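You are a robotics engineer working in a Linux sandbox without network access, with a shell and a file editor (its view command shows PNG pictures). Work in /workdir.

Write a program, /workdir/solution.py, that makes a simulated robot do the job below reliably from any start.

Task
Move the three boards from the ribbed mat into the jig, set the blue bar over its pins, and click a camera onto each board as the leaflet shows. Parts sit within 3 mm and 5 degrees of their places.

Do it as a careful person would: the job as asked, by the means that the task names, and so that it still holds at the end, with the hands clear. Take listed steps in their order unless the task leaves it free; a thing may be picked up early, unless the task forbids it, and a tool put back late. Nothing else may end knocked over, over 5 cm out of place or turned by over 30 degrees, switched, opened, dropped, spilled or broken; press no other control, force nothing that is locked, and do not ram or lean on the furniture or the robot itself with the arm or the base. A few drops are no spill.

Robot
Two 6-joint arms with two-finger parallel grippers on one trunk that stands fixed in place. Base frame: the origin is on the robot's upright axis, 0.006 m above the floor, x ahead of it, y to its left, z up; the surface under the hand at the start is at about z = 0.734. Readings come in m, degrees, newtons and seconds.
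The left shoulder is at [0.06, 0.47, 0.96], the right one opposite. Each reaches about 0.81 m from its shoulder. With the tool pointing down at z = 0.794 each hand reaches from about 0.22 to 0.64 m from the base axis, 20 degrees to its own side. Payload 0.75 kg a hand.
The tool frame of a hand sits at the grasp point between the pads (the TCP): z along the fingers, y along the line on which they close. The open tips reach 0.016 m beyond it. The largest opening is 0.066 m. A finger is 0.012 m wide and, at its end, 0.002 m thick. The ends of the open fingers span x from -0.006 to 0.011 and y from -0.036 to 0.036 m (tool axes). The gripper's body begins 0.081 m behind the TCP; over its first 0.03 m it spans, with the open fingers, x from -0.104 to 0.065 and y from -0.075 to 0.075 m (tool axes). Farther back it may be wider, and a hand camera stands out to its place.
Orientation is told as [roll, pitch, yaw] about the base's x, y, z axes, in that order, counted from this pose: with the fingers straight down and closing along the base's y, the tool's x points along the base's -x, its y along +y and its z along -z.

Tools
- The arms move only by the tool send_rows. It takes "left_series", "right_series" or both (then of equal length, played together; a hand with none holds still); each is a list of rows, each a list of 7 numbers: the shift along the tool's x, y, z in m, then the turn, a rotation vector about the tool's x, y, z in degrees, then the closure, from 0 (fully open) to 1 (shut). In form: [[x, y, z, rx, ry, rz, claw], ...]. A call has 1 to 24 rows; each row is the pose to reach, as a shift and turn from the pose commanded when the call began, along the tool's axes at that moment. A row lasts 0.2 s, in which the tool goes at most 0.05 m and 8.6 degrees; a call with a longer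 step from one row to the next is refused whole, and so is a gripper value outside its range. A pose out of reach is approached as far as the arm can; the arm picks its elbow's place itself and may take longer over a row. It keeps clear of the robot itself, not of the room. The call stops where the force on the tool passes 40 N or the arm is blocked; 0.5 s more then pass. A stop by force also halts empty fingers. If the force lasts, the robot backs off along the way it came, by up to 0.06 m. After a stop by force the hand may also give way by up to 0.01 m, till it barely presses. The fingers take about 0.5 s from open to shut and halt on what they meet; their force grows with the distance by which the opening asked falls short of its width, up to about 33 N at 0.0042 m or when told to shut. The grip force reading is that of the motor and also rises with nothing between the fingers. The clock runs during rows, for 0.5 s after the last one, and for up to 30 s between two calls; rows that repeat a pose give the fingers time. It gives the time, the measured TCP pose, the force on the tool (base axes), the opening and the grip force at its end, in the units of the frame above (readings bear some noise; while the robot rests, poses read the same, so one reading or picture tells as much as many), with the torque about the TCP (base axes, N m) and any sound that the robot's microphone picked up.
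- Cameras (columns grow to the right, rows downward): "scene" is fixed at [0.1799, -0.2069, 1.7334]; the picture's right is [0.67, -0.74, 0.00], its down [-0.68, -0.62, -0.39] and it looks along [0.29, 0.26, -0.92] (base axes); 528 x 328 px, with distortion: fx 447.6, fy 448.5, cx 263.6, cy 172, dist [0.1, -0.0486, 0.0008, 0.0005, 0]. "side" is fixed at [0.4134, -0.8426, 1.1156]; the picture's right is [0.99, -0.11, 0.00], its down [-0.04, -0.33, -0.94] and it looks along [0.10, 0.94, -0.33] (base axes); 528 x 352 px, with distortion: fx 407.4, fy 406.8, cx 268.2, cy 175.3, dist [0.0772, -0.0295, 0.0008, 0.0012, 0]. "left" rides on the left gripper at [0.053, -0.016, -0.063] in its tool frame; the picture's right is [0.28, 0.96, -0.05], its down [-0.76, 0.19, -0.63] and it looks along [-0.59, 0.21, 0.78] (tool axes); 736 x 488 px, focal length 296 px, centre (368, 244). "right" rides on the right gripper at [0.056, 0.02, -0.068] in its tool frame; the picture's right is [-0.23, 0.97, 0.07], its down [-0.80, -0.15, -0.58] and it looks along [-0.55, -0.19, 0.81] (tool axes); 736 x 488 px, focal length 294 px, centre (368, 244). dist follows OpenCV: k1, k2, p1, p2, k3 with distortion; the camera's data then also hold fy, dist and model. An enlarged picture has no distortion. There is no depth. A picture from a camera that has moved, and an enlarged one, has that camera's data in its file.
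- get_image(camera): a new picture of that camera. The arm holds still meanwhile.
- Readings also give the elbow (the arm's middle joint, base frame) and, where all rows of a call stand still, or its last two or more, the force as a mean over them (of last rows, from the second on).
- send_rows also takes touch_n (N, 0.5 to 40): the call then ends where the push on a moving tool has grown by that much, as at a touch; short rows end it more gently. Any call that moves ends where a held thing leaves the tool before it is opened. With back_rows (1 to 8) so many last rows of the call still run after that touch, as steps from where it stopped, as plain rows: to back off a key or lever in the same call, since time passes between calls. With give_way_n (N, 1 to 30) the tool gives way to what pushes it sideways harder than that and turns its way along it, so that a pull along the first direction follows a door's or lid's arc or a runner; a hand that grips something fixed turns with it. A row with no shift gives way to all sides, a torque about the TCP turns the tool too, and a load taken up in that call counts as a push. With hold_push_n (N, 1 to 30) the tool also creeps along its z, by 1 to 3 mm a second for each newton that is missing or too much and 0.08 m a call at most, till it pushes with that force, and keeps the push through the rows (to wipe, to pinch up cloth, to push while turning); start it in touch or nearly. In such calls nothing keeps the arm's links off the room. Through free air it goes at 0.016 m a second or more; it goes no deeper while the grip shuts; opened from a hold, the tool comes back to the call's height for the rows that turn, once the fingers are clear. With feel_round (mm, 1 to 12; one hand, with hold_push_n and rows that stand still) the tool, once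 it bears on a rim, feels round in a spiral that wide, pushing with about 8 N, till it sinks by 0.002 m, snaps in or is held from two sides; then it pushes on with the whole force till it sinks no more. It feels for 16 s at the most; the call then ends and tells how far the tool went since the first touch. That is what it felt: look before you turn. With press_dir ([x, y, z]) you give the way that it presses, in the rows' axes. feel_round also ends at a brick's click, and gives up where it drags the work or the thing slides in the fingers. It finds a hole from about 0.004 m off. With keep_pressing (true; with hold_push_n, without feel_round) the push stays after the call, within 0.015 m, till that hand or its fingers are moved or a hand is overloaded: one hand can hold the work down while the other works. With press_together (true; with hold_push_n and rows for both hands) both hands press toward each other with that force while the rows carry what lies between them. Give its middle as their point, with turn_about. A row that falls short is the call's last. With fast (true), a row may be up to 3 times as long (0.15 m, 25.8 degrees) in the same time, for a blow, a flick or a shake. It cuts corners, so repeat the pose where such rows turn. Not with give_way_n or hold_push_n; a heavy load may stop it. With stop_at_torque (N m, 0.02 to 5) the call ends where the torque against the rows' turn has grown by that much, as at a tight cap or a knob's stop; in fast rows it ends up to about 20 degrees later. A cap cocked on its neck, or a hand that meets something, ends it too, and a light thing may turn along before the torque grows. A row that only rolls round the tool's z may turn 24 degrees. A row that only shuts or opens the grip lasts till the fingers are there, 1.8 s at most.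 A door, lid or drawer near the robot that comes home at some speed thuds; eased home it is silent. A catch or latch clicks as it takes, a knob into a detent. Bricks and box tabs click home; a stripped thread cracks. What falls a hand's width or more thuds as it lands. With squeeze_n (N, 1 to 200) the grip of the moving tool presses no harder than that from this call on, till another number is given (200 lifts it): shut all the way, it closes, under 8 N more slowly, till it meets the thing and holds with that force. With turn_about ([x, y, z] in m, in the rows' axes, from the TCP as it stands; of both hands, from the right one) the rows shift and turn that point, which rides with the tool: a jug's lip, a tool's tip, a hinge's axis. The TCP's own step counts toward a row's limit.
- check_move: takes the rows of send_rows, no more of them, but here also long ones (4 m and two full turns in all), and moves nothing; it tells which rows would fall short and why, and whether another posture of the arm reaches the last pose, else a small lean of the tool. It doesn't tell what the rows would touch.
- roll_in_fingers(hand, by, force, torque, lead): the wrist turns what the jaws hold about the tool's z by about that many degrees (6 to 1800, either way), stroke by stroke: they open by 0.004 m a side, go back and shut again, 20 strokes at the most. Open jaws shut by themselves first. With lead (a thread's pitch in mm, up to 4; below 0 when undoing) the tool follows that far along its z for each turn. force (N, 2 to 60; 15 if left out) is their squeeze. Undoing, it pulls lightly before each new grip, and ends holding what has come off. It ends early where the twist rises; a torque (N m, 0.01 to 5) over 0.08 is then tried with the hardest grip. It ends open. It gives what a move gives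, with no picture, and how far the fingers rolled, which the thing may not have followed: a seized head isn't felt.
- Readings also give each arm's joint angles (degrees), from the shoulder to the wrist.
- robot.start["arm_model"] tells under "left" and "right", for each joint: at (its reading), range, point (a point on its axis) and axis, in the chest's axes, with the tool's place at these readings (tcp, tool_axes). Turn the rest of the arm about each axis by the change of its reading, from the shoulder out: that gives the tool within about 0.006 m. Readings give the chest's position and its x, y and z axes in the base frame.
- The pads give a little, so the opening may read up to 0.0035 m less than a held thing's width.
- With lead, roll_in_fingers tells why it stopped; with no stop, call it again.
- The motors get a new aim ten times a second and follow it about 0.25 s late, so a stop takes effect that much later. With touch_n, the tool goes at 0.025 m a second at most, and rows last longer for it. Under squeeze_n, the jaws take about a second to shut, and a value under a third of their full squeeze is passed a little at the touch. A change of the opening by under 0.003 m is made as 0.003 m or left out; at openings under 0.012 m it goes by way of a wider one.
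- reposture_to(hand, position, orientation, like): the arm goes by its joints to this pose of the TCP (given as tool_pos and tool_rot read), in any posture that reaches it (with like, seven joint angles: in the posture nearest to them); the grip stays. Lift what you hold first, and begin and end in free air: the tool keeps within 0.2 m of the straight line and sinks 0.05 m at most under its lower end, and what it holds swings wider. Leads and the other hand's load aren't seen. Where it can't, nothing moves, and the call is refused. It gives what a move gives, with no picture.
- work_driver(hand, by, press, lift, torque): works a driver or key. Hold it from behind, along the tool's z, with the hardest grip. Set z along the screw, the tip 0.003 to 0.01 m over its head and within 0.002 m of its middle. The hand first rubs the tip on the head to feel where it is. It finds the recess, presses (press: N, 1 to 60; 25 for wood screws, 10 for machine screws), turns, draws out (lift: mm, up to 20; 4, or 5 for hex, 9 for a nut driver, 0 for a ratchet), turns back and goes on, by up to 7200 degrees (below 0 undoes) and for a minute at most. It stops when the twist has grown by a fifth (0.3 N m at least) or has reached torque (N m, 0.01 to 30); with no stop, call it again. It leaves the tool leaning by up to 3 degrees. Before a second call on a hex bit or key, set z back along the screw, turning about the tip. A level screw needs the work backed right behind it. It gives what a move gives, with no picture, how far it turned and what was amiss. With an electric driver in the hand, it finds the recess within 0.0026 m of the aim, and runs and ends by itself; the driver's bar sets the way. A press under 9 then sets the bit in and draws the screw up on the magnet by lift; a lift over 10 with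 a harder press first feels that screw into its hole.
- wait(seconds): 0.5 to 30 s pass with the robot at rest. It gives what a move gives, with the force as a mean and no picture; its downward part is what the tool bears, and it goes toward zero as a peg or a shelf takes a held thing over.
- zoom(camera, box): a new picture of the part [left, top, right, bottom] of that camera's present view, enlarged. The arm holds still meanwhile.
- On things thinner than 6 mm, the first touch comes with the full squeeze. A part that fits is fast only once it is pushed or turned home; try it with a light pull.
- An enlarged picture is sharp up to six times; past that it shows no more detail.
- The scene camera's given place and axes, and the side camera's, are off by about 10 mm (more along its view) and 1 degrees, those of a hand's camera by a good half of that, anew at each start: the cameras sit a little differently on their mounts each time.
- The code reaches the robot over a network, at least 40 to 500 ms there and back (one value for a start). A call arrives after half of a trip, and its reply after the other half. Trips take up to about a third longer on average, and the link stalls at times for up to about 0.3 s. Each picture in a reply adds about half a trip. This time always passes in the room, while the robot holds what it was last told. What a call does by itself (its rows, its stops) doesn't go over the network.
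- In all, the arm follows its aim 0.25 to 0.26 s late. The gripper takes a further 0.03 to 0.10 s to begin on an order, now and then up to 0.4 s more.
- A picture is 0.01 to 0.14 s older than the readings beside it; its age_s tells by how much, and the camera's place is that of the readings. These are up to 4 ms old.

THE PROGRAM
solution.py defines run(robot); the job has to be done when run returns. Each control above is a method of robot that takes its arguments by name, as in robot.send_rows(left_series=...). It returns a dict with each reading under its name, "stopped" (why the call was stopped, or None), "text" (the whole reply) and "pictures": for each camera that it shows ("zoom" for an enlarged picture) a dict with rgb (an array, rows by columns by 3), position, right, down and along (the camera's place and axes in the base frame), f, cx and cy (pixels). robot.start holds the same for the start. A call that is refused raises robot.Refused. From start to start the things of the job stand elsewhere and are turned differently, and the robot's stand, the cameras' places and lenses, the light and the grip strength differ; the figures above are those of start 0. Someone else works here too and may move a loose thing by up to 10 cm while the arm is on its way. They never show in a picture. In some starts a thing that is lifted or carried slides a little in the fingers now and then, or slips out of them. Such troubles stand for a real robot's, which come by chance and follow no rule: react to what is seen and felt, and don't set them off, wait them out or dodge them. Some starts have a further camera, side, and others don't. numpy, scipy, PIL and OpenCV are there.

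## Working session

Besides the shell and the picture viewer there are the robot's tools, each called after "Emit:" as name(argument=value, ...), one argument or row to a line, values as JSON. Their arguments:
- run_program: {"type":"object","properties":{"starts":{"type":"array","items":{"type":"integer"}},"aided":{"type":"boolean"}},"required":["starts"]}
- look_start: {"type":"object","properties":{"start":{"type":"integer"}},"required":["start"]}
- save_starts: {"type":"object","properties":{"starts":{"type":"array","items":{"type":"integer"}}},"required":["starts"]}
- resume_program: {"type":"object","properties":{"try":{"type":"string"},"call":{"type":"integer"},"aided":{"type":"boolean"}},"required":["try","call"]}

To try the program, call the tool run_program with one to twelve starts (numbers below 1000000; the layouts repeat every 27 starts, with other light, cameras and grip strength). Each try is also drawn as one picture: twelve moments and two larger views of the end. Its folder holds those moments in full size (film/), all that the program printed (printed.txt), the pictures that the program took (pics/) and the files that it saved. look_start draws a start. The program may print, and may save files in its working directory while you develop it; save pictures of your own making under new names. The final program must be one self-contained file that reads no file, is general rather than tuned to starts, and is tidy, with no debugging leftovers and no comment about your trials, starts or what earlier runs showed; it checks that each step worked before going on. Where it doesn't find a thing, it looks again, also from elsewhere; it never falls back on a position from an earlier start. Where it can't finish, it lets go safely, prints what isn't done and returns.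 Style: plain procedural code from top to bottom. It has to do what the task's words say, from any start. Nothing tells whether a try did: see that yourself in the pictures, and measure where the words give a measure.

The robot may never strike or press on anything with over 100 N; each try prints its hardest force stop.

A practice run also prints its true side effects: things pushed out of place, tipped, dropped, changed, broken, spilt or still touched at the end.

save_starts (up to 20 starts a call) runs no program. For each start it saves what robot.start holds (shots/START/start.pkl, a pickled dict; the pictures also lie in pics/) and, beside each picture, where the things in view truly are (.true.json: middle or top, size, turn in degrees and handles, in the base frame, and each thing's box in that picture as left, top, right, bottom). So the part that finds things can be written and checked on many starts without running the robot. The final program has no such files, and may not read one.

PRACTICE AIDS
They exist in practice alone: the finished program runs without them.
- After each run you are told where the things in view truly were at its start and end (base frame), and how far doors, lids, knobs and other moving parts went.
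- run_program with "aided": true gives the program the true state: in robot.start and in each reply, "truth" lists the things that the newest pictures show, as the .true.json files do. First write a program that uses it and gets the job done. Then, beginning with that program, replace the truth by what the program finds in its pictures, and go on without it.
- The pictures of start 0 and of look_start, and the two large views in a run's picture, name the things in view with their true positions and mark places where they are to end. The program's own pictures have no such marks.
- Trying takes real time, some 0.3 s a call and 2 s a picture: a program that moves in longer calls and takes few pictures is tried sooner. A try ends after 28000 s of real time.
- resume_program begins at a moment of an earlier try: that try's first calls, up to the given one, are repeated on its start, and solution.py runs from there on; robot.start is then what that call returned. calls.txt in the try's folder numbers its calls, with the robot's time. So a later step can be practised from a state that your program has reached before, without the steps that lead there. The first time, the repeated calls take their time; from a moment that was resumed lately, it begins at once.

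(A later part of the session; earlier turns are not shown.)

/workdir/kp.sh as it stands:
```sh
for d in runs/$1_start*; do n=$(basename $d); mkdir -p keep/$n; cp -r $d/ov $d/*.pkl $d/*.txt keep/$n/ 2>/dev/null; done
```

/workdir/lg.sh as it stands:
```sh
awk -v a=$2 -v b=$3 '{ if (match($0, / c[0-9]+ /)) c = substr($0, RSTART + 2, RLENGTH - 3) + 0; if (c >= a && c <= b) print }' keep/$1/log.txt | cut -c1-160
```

```bash
cd /workdir && sh kp.sh 131; sh lg.sh 131_start1129 610 740 | cut -c1-220 | head -120
```

```text
  #74 c617 camera5 discover r1.75 q0.86 d[0.1 0.  0. ] [ 1.2 -0.7  0.3]
admit c618 camera w5 [ 375.4 -356.1  739.3] card q0.00
R drop 6 [(5, False, -15.0, [375.0, -356.0, 739.0])]
plan camera [ 375.4 -356.1  739.3] cost 0.3 right lean 10 flip 
  #75 c620 camera5 approach r32 q0.92 d[-6.7  3.   0.5] [ 0.5  0.3 -0.9]
  #76 c622 camera5 approach r8 q0.82 d[-2.7 -1.1  0.1] [1.3 0.3 1.1]
  #77 c624 camera5 approach r4 q0.93 d[-1.7  0.2 -0.4] [ 2.1  0.3 -0.2]
    nudge c625 [-2.1 -0.2 -6.7] miss [1.3 0.6 0.3] spare [46.2] F[-0.9, -0.5, 1.2] w23.7
  #78 c626 camera5 approach r2 q0.93 d[-0.4 -0.3 -0.1] [ 0.2  0.2 -0. ]
    nudge c628 [ -1.4  -0.8 -10. ] miss [ 0.6 -0.3  0.7] spare [43.7] F[-0.7, -0.3, 1.3] w13.8
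  #79 c629 camera5 grasp r3 q0.99 d[-0.6  0.2  0. ] [1.  0.5 0.2]
    nudge c634 [ 0.  0. -5.] miss [0.7 1.8 0.7] spare [41.] F[0.7, -0.5, 0.9] w3.9
    nudge c635 [-0.7 -1.8 -5. ] miss [0.6 0.3 1.3] spare [40.3] F[-0.3, -0.3, 0.7] w3.9
    nudge c636 [-0.6 -0.3 -5. ] miss [0.8 0.8 1.4] spare [39.7] F[-0.4, 1.3, 0.6] w3.9
    nudge c637 [-0.8 -0.8 -5. ] miss [0.3 0.6 1.1] spare [38.9] F[-0.6, -0.5, 2.4] w3.9
    nudge c638 [-0.3 -0.6 -5. ] miss [0.3 0.4 0.5] spare [37.9] F[-0.7, -1.1, 1.3] w3.9
    nudge c639 [-0.3 -0.4 -5. ] miss [0.6 0.7 5. ] spare [37.9] F[-2.6, -3.2, 6.9] w3.9
    out c642 moved [ -3.7 -15.2   7.1] F[1.5, 4.5, -0.2] w12.0 g0.1
    out c643 moved [ 0.3  1.5 31.6] F[0.2, 0.7, -2.3] w12.0 g0.2
plan camera [358.  -15.9 735.9] cost 1.3 right lean 20 flip 
  #80 c646 camera approach r32 q1.00 d[ 3.7 -6.   2.6] [ 0.5 -1.3  0.6]
  #81 c648 camera approach r8 q0.99 d[-2.   0.   0.5] [ 0.4 -0.6  0.3]
  #82 c650 camera approach r4 q0.99 d[-1.1  0.2  0.1] [ 0.2 -0.   0.2]
    nudge c651 [ 0.2  1.1 -2.5] miss [-1.1 -2.  -1.5] spare [45.6] F[-1.2, -3.1, 0.9] w23.0
    nudge c652 [1.1 2.  0. ] miss [0.7 0.5 0.2] spare [45.5] F[-0.2, -1.3, 0.7] w23.0
  #83 c653 camera approach r2 q1.00 d[-0.4 -0.7  0. ] [-0.   0.1 -0. ]
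    nudge c655 [-1.1 -1.1 -8.5] miss [1.3 1.8 1.4] spare [43.8] F[-0.3, -1.4, 1.2] w16.1
    nudge c656 [-1.3 -1.8 -1.4] miss [0.1 1.4 0.9] spare [44.] F[0.1, 0.1, 1.0] w16.1
  #84 c657 camera grasp r3 q0.99 d[-0.3 -0.3  0. ] [0.1 0.1 0.1]
  #85 c659 camera check_hold r(5, 1.2) q0.95 d[ 0.2 -0.   0.6] [ 0.1  0.5 -0.2]
    !! 662 ['heard: thud'] None
  #86 c671 camera discover r2.5 q0.99 d[0.1 0.1 0.1] [ 1.4 -0.1  0.2]
  #87 c672 cameraB discover r2.5 q0.66 d[ 0.2  0.1 -1.8] [-0.2 -7.5  1. ]
  #88 c673 camera5 discover r2.5 q0.38 d[ 2.   2.5 -0.1] [   1.8    0.1 -179.9]
  #89 c674 camera5 discover r2.5 q0.40 d[-3.5 -2.6  0. ] [  -0.3    3.2 -179.5]
admit c675 camera w8.3 [ 401.8 -355.7  741.5] card q0.02
R drop 7 [(8.3, False, 0.0, [402.0, -356.0, 742.0])]
plan camera [ 401.8 -355.7  741.5] cost 2.4 right lean 20 flip 
  #90 c677 camera approach r32 q0.94 d[-0.  -1.5 -2.4] [ 0.8 -0.4  0.2]
  #91 c679 camera approach r8 q1.00 d[ 1.1 -3.4  0.6] [ 0.4 -0.2  0.4]
  #92 c681 camera approach r4 q0.99 d[ 0.4 -1.4  0.3] [0.  0.1 0.2]
    nudge c682 [ 1.9  0.3 -4.7] miss [ 0.5 -0.1  0.5] spare [68.7] F[-1.0, -1.7, 0.5] w24.2
  #93 c683 camera approach r2 q0.99 d[-0.1 -0.1  0. ] [ 0.  -0.1 -0. ]
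    nudge c685 [-1.  -0.3 -4.2] miss [-0.4 -0.2 -0.4] spare [67.4] F[-0.6, -0.1, 1.8] w13.1
  #94 c686 camera grasp r3 q0.97 d[ 0.2 -0.5  0. ] [0.1 0.  0.1]
    nudge c687 [ 0.3  0.4 -5.6] miss [ 0.3 -0.2  0.7] spare [66.3] F[-1.0, -0.5, 0.3] w13.1
  #95 c688 camera grasp r3 q0.99 d[ 0.2 -0.2 -0.1] [-0.   0.   0.1]
  #96 c690 camera check_hold r(5, 1.2) q1.00 d[-1.  -0.  -0.1] [0.1 0.4 0. ]
  #97 c702 cameraB discover r2.5 q0.90 d[-0.  -0.1 -0.1] [-1.1  0.8 -0.1]
admit c703 camera w8.3 [ 380.9 -346.6  747.8] card q0.00
R drop 8 [(8.3, True, 0.0, [381.0, -347.0, 748.0])]
plan camera [ 380.9 -346.6  747.8] cost 0.4 right lean -10 normal 
  #98 c705 cameraB approach r32 q0.91 d[ 3.4  1.8 -6.2] [-0.3  0.2  0.2]
  #99 c707 cameraB approach r8 q0.82 d[-0.5  3.7 -0.8] [-0.2 -0.   0.8]
  #100 c709 cameraB approach r4 q0.81 d[-0.5  1.3  0.1] [-0.3 -0.7  0.1]
    nudge c710 [-2.4  0.2 -6.1] miss [ 0.5 -0.5  0. ] spare [78.5] F[-3.0, -0.4, 0.5] w24.2
  #101 c711 cameraB approach r2 q0.81 d[ 0.1  0.1 -0.1] [-0.2 -0.4  0.1]
    nudge c713 [-0.3  0.  -3.9] miss [-0.4 -0.1  0.1] spare [77.3] F[-0.5, -2.1, 1.2] w13.1
  #102 c714 cameraB grasp r3 q0.82 d[-0.   0.1 -0. ] [-0.2 -0.2 -0. ]
    nudge c715 [ 0.2  0.  -6.2] miss [0.3 0.4 0.3] spare [75.6] F[-0.4, -0.3, 1.1] w13.1
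  #103 c716 cameraB grasp r3 q0.81 d[0.1 0.5 0. ] [-0.2 -0.2 -0.1]
  #104 c718 cameraB check_hold r(5, 1.2) q0.89 d[-0.5  0.1 -0.1] [-0.4 -0.5  0. ]
    nudge c722 [ 0.  0. -5.] miss [-1.2 -0.3 -0.5] spare [79.3] F[-1.6, -0.6, 1.4] w7.1
    nudge c723 [ 1.2  0.3 -5. ] miss [-1.  -0.4 -0. ] spare [77.9] F[-1.8, -1.7, 0.9] w7.1
    nudge c724 [ 1.   0.4 -5. ] miss [-1.2 -0.5 -1.1] spare [76.1] F[-2.4, -0.7, 0.8] w7.1
    nudge c725 [ 1.2  0.5 -5. ] miss [-0.3  0.2  1.7] spare [75.] F[-3.5, -2.9, 6.2] w7.1
    nudge c726 [ 0.3 -0.2 -5. ] miss [-0.1  0.4  4.7] spare [74.9] F[-3.2, -2.6, 11.4] w7.1
A camera was put aside.
```

View /workdir/runs/131_start1129/film.png

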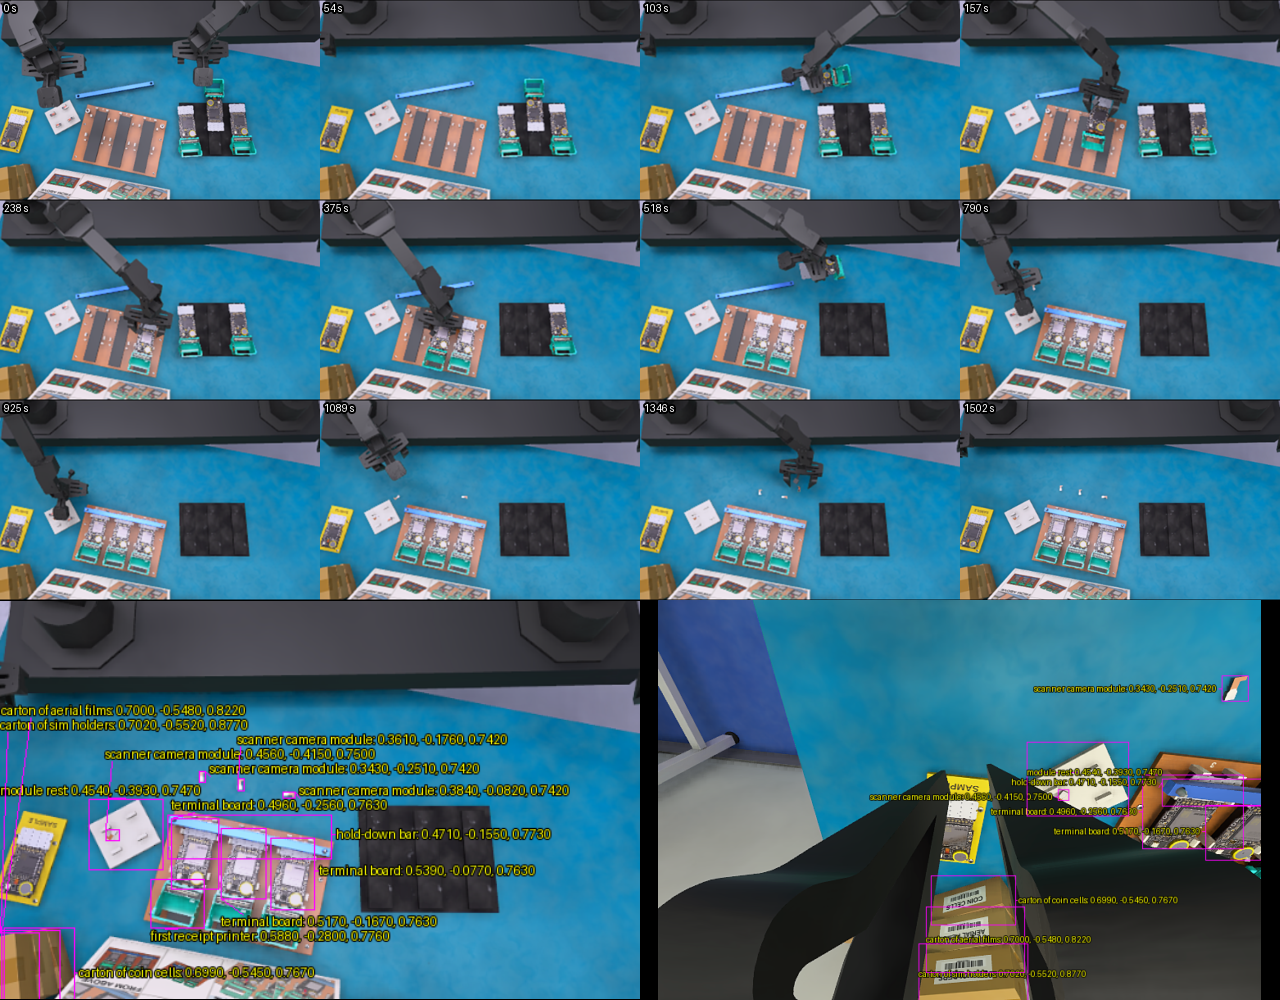

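```bash
cd /workdir && sed -n 1,500p job.py
```

```text
from mot import *

# ---------------------------------------------------------------- the things of the job
# A thing has a "kind" and a "place"; while held, a "grip" (the hand's pose in its frame) and the "side" that holds it;
# once in place, a "seat" in the jig's frame. A kind tells, in the thing's own frame:
#   seeing    stages: ever finer shapes, each with its grain     tops: heights over the bench at which it may lie
#             sway: doubt of its roll     proof: share of edges that proves it     apart: least distance of two
#             field: half the width of a view that searches for it
#   taking    boxes: its bulk     foot: its height when it lies on the bench     grips: the grips to choose from
#             width, opening, release: the fingers' gap when holding, nearing and leaving it     squeeze: in N
#             grip_stops: heights over the grip at which the hand halts, with the play allowed aside and in height
#   carrying  take_tilts, put_tilts: slight tilts allowed for the sake of reach     travel: the hand's height
#             way_in, way_down: the poses by which it nears its seat, or the bench
#   seating   descent: heights at which it is lined up, to within play     probing: lengthwise shift at a new try
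#             seating: forces to press with, each with a radius to rattle by
#             proud, slack: how high, and how far off in x, y and yaw, it may be seen when it is home


def make_grips(point, leans, flips=(0, 180), headings=(0,)):
    """Grips across the thing's y axis, with the fingers' lowest corner at the point, turned by each heading."""
    corners = 5 * np.sin(np.radians(leans))
    leaning = [pose(np.add(point, (corner, 0, abs(corner))), (0, -lean, 0)) for lean, corner in zip(leans, corners)]
    return np.array([pose(turn=(0, 0, heading)) @ tips @ pose(turn=(0, 0, flip)) @ DOWN
                     for tips, flip, heading in product(leaning, flips, headings)])


def make_tilts(rolls, pitches=(0,), yaws=(0,), slight=(3, 6, 6), least=0):
    """Tilts, each with a cost that grows from the least as its angles pass those that count as slight."""
    return [(pose(turn=(0, 0, angles[2])) @ pose(turn=(*angles[:2], 0)), least + norm(np.divide(angles, slight)) ** 2)
            for angles in product(rolls, pitches, yaws)]


def laying_out(*steps):
    """A lifted board's printer hangs from its hinge, so the board comes down nose up and backwards to lay it out."""
    return [pose((61 + ahead, 0, height), (0, -tilt, 0)) @ pose((-61, 0, 0)) for ahead, height, tilt in steps]


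BOARD = {
    "name": "board", "stages": [(BOARD_ROUGH, 1.5), (BOARD_FINE, .3)],
    "tops": (20, 45), "sway": 2, "proof": .6, "apart": 45, "field": 150,
    "boxes": [(-62, 61, -31, 31, -5.5, 4), (61, 130, -41, 41, -5.5, 35), (61, 100, -41, 41, -66, 0)], "foot": 6.3,
    "grips": np.vstack([make_grips((4, .45, -4.2), range(-15, 46, 5)),
                        make_grips((4, .45, -4.2), (-35, -25), flips=(0,))]),
    "width": 61, "opening": WIDEST, "release": WIDEST, "squeeze": 200, "grip_stops": [(0, 1.5, 1)],
    "take_tilts": make_tilts((-2, 0, 2)), "put_tilts": make_tilts(range(-6, 7, 3)), "travel": 145,
    "way_in": laying_out((25, 62, 15), (0, 42, 8), (0, 24, 0)),
    "way_down": laying_out((70, 80, 15), (30, 52, 15), (0, 31, 0), (0, 15, 0)),
    "descent": (12, 7), "play": .6, "probing": 0, "seating": [(7, 2), (7, 4)], "proud": 1.2, "slack": (2, 2, 4.4)}
BAR = {
    "name": "bar", "stages": [(BAR_EDGES, 2), (BAR_EDGES, .6)],
    "tops": (17, 45), "sway": .05, "proof": .62, "apart": 100, "field": 200,
    "boxes": [(-152, 152, -8, 8, -15, 0)], "foot": 17,
    "grips": make_grips((-77, 0, -10), (0, 5, 10), flips=(180,), headings=(0, 180)),
    "width": 16, "opening": 36, "release": 36, "squeeze": 200, "grip_stops": [(0, 1.5, 1)],
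    "take_tilts": make_tilts(range(-15, 16, 5)), "put_tilts": make_tilts(range(-15, 16, 5)), "travel": 110,
    "way_in": [pose((0, 0, 54)), pose((0, 0, 40))], "way_down": [pose((0, 0, 20))],
    "descent": (32, 28), "play": .6, "probing": 4, "seating": [(5, 2), (5, 3), (5, 3)],
    "proud": 5, "slack": (12, 3, 1.5)}
CAMERA = {
    "name": "camera", "stages": [(MODULE_EDGES, .5), (MODULE_EDGES, .2)],
    "tops": (9, 28, 47), "sway": 2, "proof": .68, "apart": 25, "field": 70,
    "boxes": [(-17.4, -13.5, -8.1, 3.1, -.3, .9), (-13.5, -4, -3.1, 3.1, -.3, .4), (-4.2, 4.2, -4.2, 4.2, -.3, 4.5)],
    "foot": .3, "grips": make_grips((0, 0, 1.2), range(-30, 46, 5)),
    "width": 8.3, "opening": 17, "release": 15, "squeeze": 32, "grip_stops": [(0, 1.5, 1)],
    "take_tilts": make_tilts((-4, 0, 4), (-5, 0, 5), range(-15, 16, 5)),
    "put_tilts": [*make_tilts(np.linspace(-4.5, 4.5, 7), (-8, -4, 0, 4), (-1, 0, 1), slight=(3, 6, 2)),
                  *make_tilts(range(-18, 19, 2), (-4, -2, 0), slight=(6, 4, 2), least=5.5)],
    "travel": 95, "way_in": [pose((0, 0, 28)), pose((0, 0, 14))], "way_down": [pose((0, 0, 18))],
    "descent": (7,), "play": .8, "probing": 0, "seating": [(2, 0)], "proud": 2.9, "slack": (1.2, 1.2, 1.9)}
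JIG = {
    "name": "jig", "stages": [(JIG_EDGES, 3), (JIG_EDGES, .6)], "posts": JIG_POSTS, "covers": [],
    "tops": (8,), "sway": 2, "proof": .6, "apart": 100,
    "boxes": [(-106, 106, -156, 156, -8, 21), (-86, -70, 134, 150, 0, 44), (-86, -70, -150, -134, 0, 44)]}
REST = {
    "name": "module rest", "stages": [(REST_EDGES, 2), (REST_EDGES, .7)],
    "tops": (15,), "sway": 2, "proof": .82, "apart": 100, "boxes": [(-48, 48, -52, 52, -15, 0)]}

# A fallen bar is held nearer its middle; "righted" tells what a quarter turn makes of it.
FIRM_BAR = {**BAR, "grips": make_grips((-46, 0, -11), (0, 5, 10), flips=(180,), headings=(0, 180)),
            "grip_stops": [(0, 6, 7)]}
BAR_ON_SIDE = {**FIRM_BAR, "stages": [(BAR_SIDE_EDGES, 2), (BAR_SIDE_EDGES, .6)], "sway": 1, "width": 12,
               "righted": (FIRM_BAR, pose((0, 6, -8), (-90, 0, 0)))}
BAR_ON_BACK = {**FIRM_BAR, "stages": [(BAR_BACK_EDGES, 2), (BAR_BACK_EDGES, .6)], "sway": 1,
               "righted": (BAR_ON_SIDE, pose((0, 8, -6), (-90, 0, 0)))}
# Among a board's parts the fingers have little room beside a camera.
CAMERA_ON_BOARD = {**CAMERA, "grips": make_grips((0, 0, 1.4), range(-30, 46, 5)), "opening": 13, "release": 11.5,
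                   "grip_stops": [(6, .6, 1.5), (0, 1.5, 1)]}
CAMERA_ON_BACK = {**CAMERA_ON_BOARD, "stages": [(MODULE_BACK_EDGES, .5), (MODULE_BACK_EDGES, .25)], "proof": .74,
                  "release": 15}
# A camera on its side is stood on the bench; the hand leaves it by "way_out", so that a finger tips it upright.
CAMERAS_ON_SIDE = [{**CAMERA, "stages": [(edges, .35), (edges, .22)], "proof": .76, "width": 5, "squeeze": 15,
                    "grips": make_grips((0, 0, 4), range(-30, 46, 5)), "opening": 14, "release": 12,
                    "way_out": pose((0, -15 * facing, 7))} for facing, edges in MODULE_SIDE_EDGES.items()]

IN_SLOT = [pose((-30, y, 16)) for y in SLOTS]
ON_PINS = [pose((-77.8, 0, 32), (0, 0, turn)) for turn in (90, -90)]
ON_BOARD = pose((46.77, -5.02, 1.35))
ON_FLEX = pose((-8.9, 0, .4)) @ make_grips((0, 0, 0), (40, 45, 50), flips=(180,), headings=range(-30, 31, 15))
ON_SHIELD = pose((13, 2, 2)) @ make_grips((0, 0, 0), (30, 35, 40), flips=(180,), headings=range(-30, 31, 15))
ON_TOP = pose((0, 0, 3)) @ make_grips((0, 0, 0), (0, 15, 30), headings=range(0, 360, 20))
PLATFORM = (np.eye(4), (-500, 205, -800, 800, 0, 845))  # the robot's own
PAST_PLATFORM = 270  # from here on it hides nothing from a hand that looks down
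BEHIND_JIG = (160, 600, -900, 900, 0, 300)
MAT_UNDER_BOARD = (-80, 80, -50, 50, -20, -6)
SAMPLE_BOARD = (-95, 69, -38, 46, -8, 5)
BENCH_POINTS = [(490, 230), (500, -100), (340, -150), (500, -340), (350, 90),
                (500, 80), (430, 380), (380, -380), (600, 330), (600, -420)]  # views that cover all that is in reach
DOUBTS = [(0, 0, 0, 0), (12, -10, 0, 0), (12, 10, 0, 0),
          (30, 0, 5, 0), (30, 0, -5, 0), (30, 0, 0, 5), (30, 0, 0, -5)]  # least reach, height, roll, pitch
ROUGH_BENCH = 740  # its height for the first look round; it is then measured
TRAVEL_HEIGHT = 100
PRESSING_ROLL = 5  # a camera that is rolled further does not snap in
TRIES = 30
MOST_KNOCKS = 4  # stops by force; after more, going on is likelier to do harm than good


def postures(kind):
    """The ways in which a thing of the kind may be found lying."""
    if kind["name"] == "bar":
        return BAR, BAR_ON_SIDE, BAR_ON_BACK
    return (kind, CAMERA_ON_BACK, *CAMERAS_ON_SIDE) if kind is CAMERA_ON_BOARD else (kind,)


def things_of(cell, kind):
    return [thing for thing in cell["things"] if thing["kind"]["name"] == kind["name"]]


def doubles(cell, thing, apart):
    """Tells whether the thing is but another sighting of a known one; seated ones are given a wide berth."""
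    return any(distance(other["place"], thing["place"]) < max(apart, 45 * ("seat" in other))
               for other in things_of(cell, thing["kind"]) if other is not thing)


def usable(things):
    return [thing for thing in things if "aside" not in thing]


# ---------------------------------------------------------------- planning


def obstacles(cell, but=None):
    others = [thing for thing in cell["things"] if thing is not but]
    return cell["fixed"] + [(thing["place"], box) for thing in others for box in thing["kind"]["boxes"]]


def clearance(places, points, blocks):
    """For each of the places, how near the points that ride on it come to any block."""
    room = np.full(len(places), 100.0)
    for frame, (x0, x1, y0, y1, _, top) in blocks:
        relative = inv(frame) @ places
        x, y, z = np.swapaxes(relative[:, :3, :3] @ points.T + relative[:, :3, 3:], 0, 1)
        room = np.minimum(room, np.max([x0 - x, x - x1, y0 - y, y - y1, z - top], axis=0).min(1))
    return room


def hand_points(opening):
    half = *product((28, -28), range(15, 76, 15), [80]), (-106, 25, 111), (-85, 25, 118), (56, 28, 72), (66, 28, 88)
    body = [(x, side * y, -depth) for side in (1, -1) for x, y, depth in half]
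    corners = np.vstack([finger_corners(opening, side, (25, 36, 47, 58, 69)) for side in (1, -1)])
    return np.vstack([body, corners, (corners[::2] + corners[1::2]) / 2])


def outline_points(kind):
    return np.array([(x, y, box[4]) for box in kind["boxes"]
                     for x in np.linspace(*box[:2], 7) for y in np.linspace(*box[2:4], 3)])


def backed_off(hands, height):
    """Hand poses that much higher: the first 30 mm straight up, the rest half way back along the fingers."""
    hands = np.array(hands)
    slant = np.maximum(np.asarray(height) - 30, 0)[..., None] / 2
    hands[..., :2, 3] += slant * hands[..., :2, 2] / hands[..., 2:3, 2]
    hands[..., 2, 3] += height
    return hands


def aloft(cell, hands, height=TRAVEL_HEIGHT):
    return backed_off(hands, np.maximum(cell["bench"] + height - hands[..., 2, 3], 0))


def strain(cell, side, thing, places, grips, way=()):
    """Grows as taking the thing, or putting it by that way, brings the hand near the arm's limits or other things."""
    kind = thing["kind"]
    stations = [places @ step @ grips for step in (*way[:1], np.eye(4))]
    reach = np.min([spare_reach(side, hands) for hands in (*stations, aloft(cell, stations[0], kind["travel"]))], 0)
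    room = np.min([clearance(hands, hand_points(kind["opening"]), obstacles(cell, thing)) for hands in stations], 0)
    return np.exp(np.minimum((12 - reach) / 5, 20)) + np.exp(np.minimum((8 - room) / 4, 20))


def awkwardness(grips):
    """Fingers that stand upright hold best, and a camera that looks straight down sees best."""
    lean, slant = np.degrees(np.arccos(np.clip(-grips[:, 2, :3] @ [[0, -.6], [0, 0], [1, .8]], -1, 1))).T
    return (lean / 40) ** 2 + (slant / 42) ** 4


def eased(cell, side, thing, place, grips, way=()):
    """For each grip, the least strain with the thing at the place, and the slight tilt that gives it."""
    tilts = thing["kind"]["put_tilts" if way else "take_tilts"]
    costs = np.array([cost + strain(cell, side, thing, place @ tilt, grips, way) for tilt, cost in tilts])
    return costs.min(0), [tilts[i][0] for i in costs.argmin(0)]


def winding(side, hands):
    """The turn of the wrist's last joint, scaled so that a change of it counts as a cost."""
    return joints_for(side, hands.reshape(-1, 4, 4))[:, 5] / 200


def free_spots(cell, thing):
    """Some thousand places on the bare bench for the thing, and how cramped each is."""
    kind = thing["kind"]
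    turns = np.array([pose((0, 0, cell["bench"] + kind["foot"]), (0, 0, yaw)) for yaw in range(0, 360, 10)])
    spots = np.vstack([pose((x, y, 0)) @ turns for x in range(250, 480, 10) for y in range(-300, 301, 15)])
    blocks = [block for block in obstacles(cell, thing) if block is not cell["floor"]]
    room = np.min([clearance(spots @ pose((ahead, 0, 0)), outline_points(kind) * (1, 1, 0) - (0, 0, 50), blocks)
                   for ahead in (0, kind["way_down"][0][0, 3] * 0.6)], axis=0)
    free = np.random.default_rng(0).permutation(np.flatnonzero(room >= min(0, room.max())))[:4000]
    elbow_room = clearance(spots[free] @ DOWN, hand_points(WIDEST), [PLATFORM])
    return spots[free], np.exp((30 - room[free]) / 8) + 4 * np.exp(-elbow_room / 35)


def plan(cell, thing, seats):
    """The best arm and grip for moving the thing, and its seat; or a free spot, if it has to be taken anew there."""
    kind, place = thing["kind"], thing["place"]
    if "grip" in thing:
        grips, takes = np.array([thing["grip"], *kind["grips"]]), {(thing["side"], 0): 0}
    else:
        grips = kind["grips"]
        takes = {(side, i): cost for side in SHOULDERS
                 for i, cost in enumerate(awkwardness(grips) + eased(cell, side, thing, place, grips)[0])}
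    if "righted" in kind or "way_out" in kind or kind is CAMERA_ON_BACK:
        side, i = min(takes, key=takes.get)
        return {"cost": takes[side, i], "side": side, "grip": grips[i]}
    puts, ways = [], []
    for side, seat in product(SHOULDERS, seats):
        goal = cell["jig"]["place"] @ seat
        wound = winding(side, goal @ grips)
        carrying = abs(wound - winding(side, place @ grips)) + 6 * thing.get("misses", 0)
        for i, cost in enumerate(awkwardness(grips) + eased(cell, side, thing, goal, grips, kind["way_in"])[0]):
            puts.append((cost, side, i, wound[i]))
            ways.append({"cost": takes.get((side, i), np.inf) + carrying[i] + cost,
                         "side": side, "grip": grips[i], "seat": seat})
    relay_cost = 4 + 4 * thing.get("relays", 0) + 4 * ("grip" in thing)
    if min(way["cost"] for way in ways) > min(takes.values()) + min(puts)[0] + relay_cost:
        spots, cramped = free_spots(cell, thing)
        onward = np.min([strain(cell, side, thing, spots, grips[i]) + abs(wound - winding(side, spots @ grips[i]))
                         + cost for cost, side, i, wound in sorted(puts)[:5]], axis=0)
        for side, i in sorted(takes, key=takes.get)[:8]:
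            costs = (takes[side, i] + abs(winding(side, spots @ grips[i]) - winding(side, place @ grips[i]))
                     + strain(cell, side, thing, spots, grips[i], kind["way_down"]) + cramped + onward + relay_cost)
            ways.append({"cost": costs.min(), "side": side, "grip": grips[i], "spot": spots[costs.argmin()]})
    return min(ways, key=lambda way: way["cost"])


# ---------------------------------------------------------------- moving about


def travel(cell, arm, goal, height=TRAVEL_HEIGHT, load=()):
    """Takes the hand to the goal at travel height, turning it round in the open if need be."""
    side = arm["side"]
    if arm["hand"][2, 3] < cell["bench"] + height - 15:
        withdraw(cell, arm, height)
    start, routes, merits = arm["hand"], [], []
    for spin in (0, 1, -1):
        routes.append(direct := between(start, goal, 30, spin))
        for skip in (0, len(direct) // 4):
            turning = np.array(direct[skip:len(direct) - skip])
            turning[:, :2, 3] = 390, 0.6 * SHOULDERS[side][1]
            routes.append([*between(start, turning[0], 30), *turning[1:], *between(turning[-1], goal, 30)])
    for route in routes:
        hands = np.array([start, *route])
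        jump = abs(np.diff(joints_for(side, hands), axis=0)).max()
        room = clearance(hands[1:], np.vstack([hand_points(arm["width"]), *load]), cell["fixed"]).min()
        merits.append(min(10, spare_reach(side, hands[1:]).min(), room, 40 - jump) - len(route) / 20)
    drive(arm, joints_for(side, np.array(routes[np.argmax(merits)])), 45)


def withdraw(cell, arm, height):
    hand = arm["hand"]
    glide(arm, raised(hand, 30), aloft(cell, hand, max(height, hand[2, 3] + 31 - cell["bench"])))


def park(cell, arm):
    place = pose((300, 1.1 * SHOULDERS[arm["side"]][1], 950)) @ DOWN
    if distance(arm["hand"], place) > 30:
        travel(cell, arm, place)


def use(cell, side):
    """The arm of that side, with the other one out of its way."""
    park(cell, cell["arms"][OTHER[side]])
    return cell["arms"][side]


def lower(arm, depth, step):
    """Lowers the hand till it bears on something; tells whether it does."""
    start = arm["hand"]
    while start[2, 3] - arm["hand"][2, 3] < depth:
        height = arm["hand"][2, 3]
        nudge(arm, raised(start, height - start[2, 3] - step), free=False)
        if height - arm["hand"][2, 3] < step / 2:
            return True
    return False


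def plumb(arm, place, grip):
    """The hand's goal for that grip on a level place; the way is turned back by as much as the wrist is read askew."""
    askew = np.clip(np.degrees(np.cross(place[:3, 2], (0, 0, 1))), -6, 6)
    way = (place @ grip - arm["hand"])[:3, 3]
    return pose(apply(pose(turn=askew), way) - way) @ place @ grip


def close_in(arm, goal, play, height_play):
    """Nudges the hand till it stands at the goal; it isn't lifted for a trifle, as the shoulder jerks when reversed."""
    sunk = 0
    for tries in range(10):
        nudge(arm, raised(goal, sunk))
        *aside, above = (arm["hand"] - goal)[:3, 3]
        if norm(aside) < play * 1.1 ** tries and abs(above) < height_play + tries / 4:
            return
        if above > 8:
            break
        sunk = above if -height_play < above < 0 else 0
    raise Mishap("the hand did not get to its goal")


def touch(arm, goal):
    """Sets the hand down on what lies under it at the goal."""
    for _ in range(5):
        close_in(arm, raised(goal, 5), 0.7, 2)
        nudge(arm, raised(goal, -1.5), free=False)
        if distance(arm["hand"], goal) < 1.4:
            return
    raise Mishap("the fingers did not land where they should")


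def sink(arm, goal):
    """Lowers the hand toward the goal as far as it gets, in steps so short that it hardly veers where it is held up."""
    gap = np.inf
    while gap > 11 and (arm["hand"] - goal)[2, 3] < gap - 4:
        gap = (arm["hand"] - goal)[2, 3]
        nudge(arm, raised(goal, gap - 8 if gap > 11 else 0), free=False)


# ---------------------------------------------------------------- looking


def hide_thing(view, thing):
    for box in thing["kind"]["boxes"]:
        hide(view, apply(thing["place"], corners_of(box)))


def sight(arm, kind, guesses, reach, twist, cover=None):
    """Looks closely for a thing near the guesses; gives its pose and how well it was made out."""
    edges = kind["stages"][-1][0]
    margins = np.max(reach) * corners_of((-1, 1, -1, 1, 0, 0))
    view = arm["view"] = look(arm, apply(guesses[0], np.vstack([edges[:, :3] + margin for margin in margins])))
    if cover:
        hide_thing(view, cover)
    return home_in(view, kind, guesses, reach, twist)


def locate(arm, thing, reach, twist=4, cover=None, guesses=()):
    """Brings the thing's place up to date; the wider the reach, the more its height and tilt are in doubt too."""
    doubts = [pose((0, 0, height), (roll, pitch, 0)) for least, height, roll, pitch in DOUBTS if np.max(reach) >= least]
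    place, share = sight(arm, thing["kind"], guesses or thing["place"] @ doubts, reach, twist, cover)
    if share < thing["kind"]["proof"] - 0.2:
        raise Mishap(f"the {thing['kind']['name']} was not seen where it was expected")
    thing["place"] = place


def in_sight(arm, thing):
    """Tells whether the fingers leave enough of the thing in view to measure it."""
    return count_shown(blank_view(arm), thing["place"], thing["kind"]["stages"][-1][0]) >= 45


def crosswise_edges(arm, thing):
    """Which of the thing's crosswise edges show in the last picture; only they tell where it lies lengthwise."""
    edges = thing["kind"]["stages"][-1][0]
    return match_edges(arm["view"], edges[abs(edges[:, 4]) > 0.7], thing["place"], 0.5)[3]


def admit(cell, arm, thing):
    """Adds the thing to those known, unless it is part of the sample, which is told by its card and left alone."""
    name, board = thing["kind"]["name"], thing["place"]
    if name == "camera":
        board = pose(board[:3, 3], (0, 0, yaw_of(board))) @ inv(ON_BOARD)
    if name in ("board", "camera"):
        view = look(arm, apply(board, 1.3 * corners_of(SAMPLE_BOARD)))
        if fit([(view, SAMPLE_CARD_EDGES)], board, (8, 6, 4, 3, 2))[1] > 0.65:
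            cell["fixed"].append((board, SAMPLE_BOARD))
            return
    cell["things"].append(thing)


def discover(cell, arm, view, kind, guesses, count):
    """Adds the things of the kind that lie at the guesses, each checked close up, till that many are known."""
    shape, grain = kind["stages"][0]
    reach = (45, 10) if kind["name"] == "bar" else 5 * grain
    reaches, leeway = grain * np.array([6, 4, 3, 2, 1.4, 1]), (40, 40, 20, 2 * kind["sway"], 4, 15)
    for guess in guesses:
        place, share = best_of(fit([(view, shape)], guess @ pose(turn=(0, 0, yaw)), reaches, leeway) for yaw in (0, 90))
        taken = doubles(cell, {"kind": kind, "place": place}, kind["apart"])
        if len(things_of(cell, kind)) >= count or share < 0.6 or taken or abs(place - guess)[2, 3] > 45:
            continue
        sightings = []
        for posture in postures(kind):
            seen, share = sight(arm, posture, [place, place @ pose(turn=(0, 0, 180))], reach, 5)
            thing = {"kind": posture, "place": seen}
            if share > posture["proof"] and not doubles(cell, thing, 15) and abs(seen - guess)[2, 3] < 45:
                sightings.append((thing, (share - 0.6) * len(posture["stages"][-1][0])))
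        if sightings:
            admit(cell, arm, best_of(sightings)[0])


def overlook(cell, side, point, height):
    """Brings the hand to where its camera looks down on the point between the fingers."""
    arm = use(cell, side)
    x, y = point - SHOULDERS[side][:2]
    facing = pose((*SHOULDERS[side][:2], cell["bench"] + height), (0, 0, np.degrees(np.arctan2(y, x))))
    out = np.clip(np.hypot(x, y) - 0.25 * height, 260, 560 - 0.2 * height)
    open_to(arm, WIDEST)
    travel(cell, arm, facing @ pose((out, arm["mount"][1, 3] * height / 120, 0)) @ DOWN)
    return arm


def survey(cell, wanted, points, reach, side=None):
    """Looks round one point after another till the wanted number of each kind is known; tells whether it is."""
    for point in np.array(points):
        if all(len(things_of(cell, kind)) >= count for kind, count in wanted):
            break
        arm = overlook(cell, side or ("left" if point[1] > 0 else "right"), point, min(reach + 80, 280))
        centre, coarseness = pose((*point, cell["bench"])), 1.5 if reach > 150 else 1
        view = look(arm, apply(centre, corners_of((-reach - 15, reach + 15) * 2 + (0, 15))))
        for kind, count in wanted:
            for posture, top in product(postures(kind), kind["tops"] if "jig" in cell else kind["tops"][:1]):
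                if len(things_of(cell, kind)) < count:
                    shape, grain = posture["stages"][0]
                    guesses = scan(view, shape, raised(centre, top), reach, 180, grain * coarseness, 2 * count)
                    discover(cell, arm, view, posture, guesses, count)
            if kind["name"] == "board" and "jig" in cell:
                discover(cell, arm, view, kind, tumbled_boards(view, cell["bench"]), count)
    return all(len(things_of(cell, kind)) >= count for kind, count in wanted)


def search(cell, kind, count, place, side=None):
    """Looks for that many further things of the kind at the place and all round it; gives those found."""
    known = len(things_of(cell, kind))
    points = place[:2, 3] + 1.3 * kind["field"] * np.array(sorted(product((0, -1, 1), repeat=2), key=norm))
    survey(cell, [(kind, known + count)], np.maximum(points, (PAST_PLATFORM, -np.inf)), kind["field"], side)
    return things_of(cell, kind)[known:]


def at_hand(cell, kind):
    """The things of the kind that are still to be had; if none is known, the bench is searched from two heights."""
    if all("seat" in thing for thing in usable(things_of(cell, kind))):
        wanted = [(kind, len(things_of(cell, kind)) + 1)]
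        for reach in 2 * kind["field"], 1.3 * kind["field"]:
            survey(cell, wanted, BENCH_POINTS, reach)
    return [thing for thing in usable(things_of(cell, kind)) if "seat" not in thing]


# ---------------------------------------------------------------- taking, carrying and letting go


def approach(cell, arm, thing, grip):
    """Brings the open hand to just above its grip on the thing, looking at the thing anew at each stop."""
    open_to(arm, WIDEST)
    travel(cell, arm, aloft(cell, thing["place"] @ backed_off(grip, 70)))
    locate(arm, thing, 32, 10)
    glide(arm, plumb(arm, thing["place"], backed_off(grip, 40)))
    locate(arm, thing, 8)
    open_to(arm, max(thing["kind"]["opening"], 24))
    glide(arm, plumb(arm, thing["place"], raised(grip, 16)))
    locate(arm, thing, 4)
    close_in(arm, plumb(arm, thing["place"], raised(grip, 10)), 1.5, 3)
    locate(arm, thing, 2, 2)
    found = crosswise_edges(arm, thing)
    if found.sum() < 0.4 * len(found) - 1:
        raise Mishap(f"the end of the {thing['kind']['name']} was not seen where it was expected")


def grasp(cell, arm, thing, grip):
    kind, tilt = thing["kind"], eased(cell, arm["side"], thing, thing["place"], grip[None])[1][0]
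    approach(cell, arm, thing, tilt @ grip)
    if doubles(cell, thing, 0):
        raise Mishap(f"that {kind['name']} is seated already")
    before = thing["place"]
    set_opening(arm, kind["opening"])
    for height, *play in kind["grip_stops"]:
        close_in(arm, plumb(arm, thing["place"], raised(tilt @ grip, height)), *play)
        if in_sight(arm, thing):
            locate(arm, thing, 3)
    if (inv(before) @ thing["place"])[2, 2] < 0.998:
        raise Mishap(f"a finger has tipped the {kind['name']}")
    set_opening(arm, 0, squeeze_n=kind["squeeze"])
    thing.update(grip=inv(thing["place"]) @ arm["hand"], side=arm["side"])
    if snapped(arm):
        raise Mishap("the camera snapped in under the closing fingers")
    check_hold(arm, thing)
```

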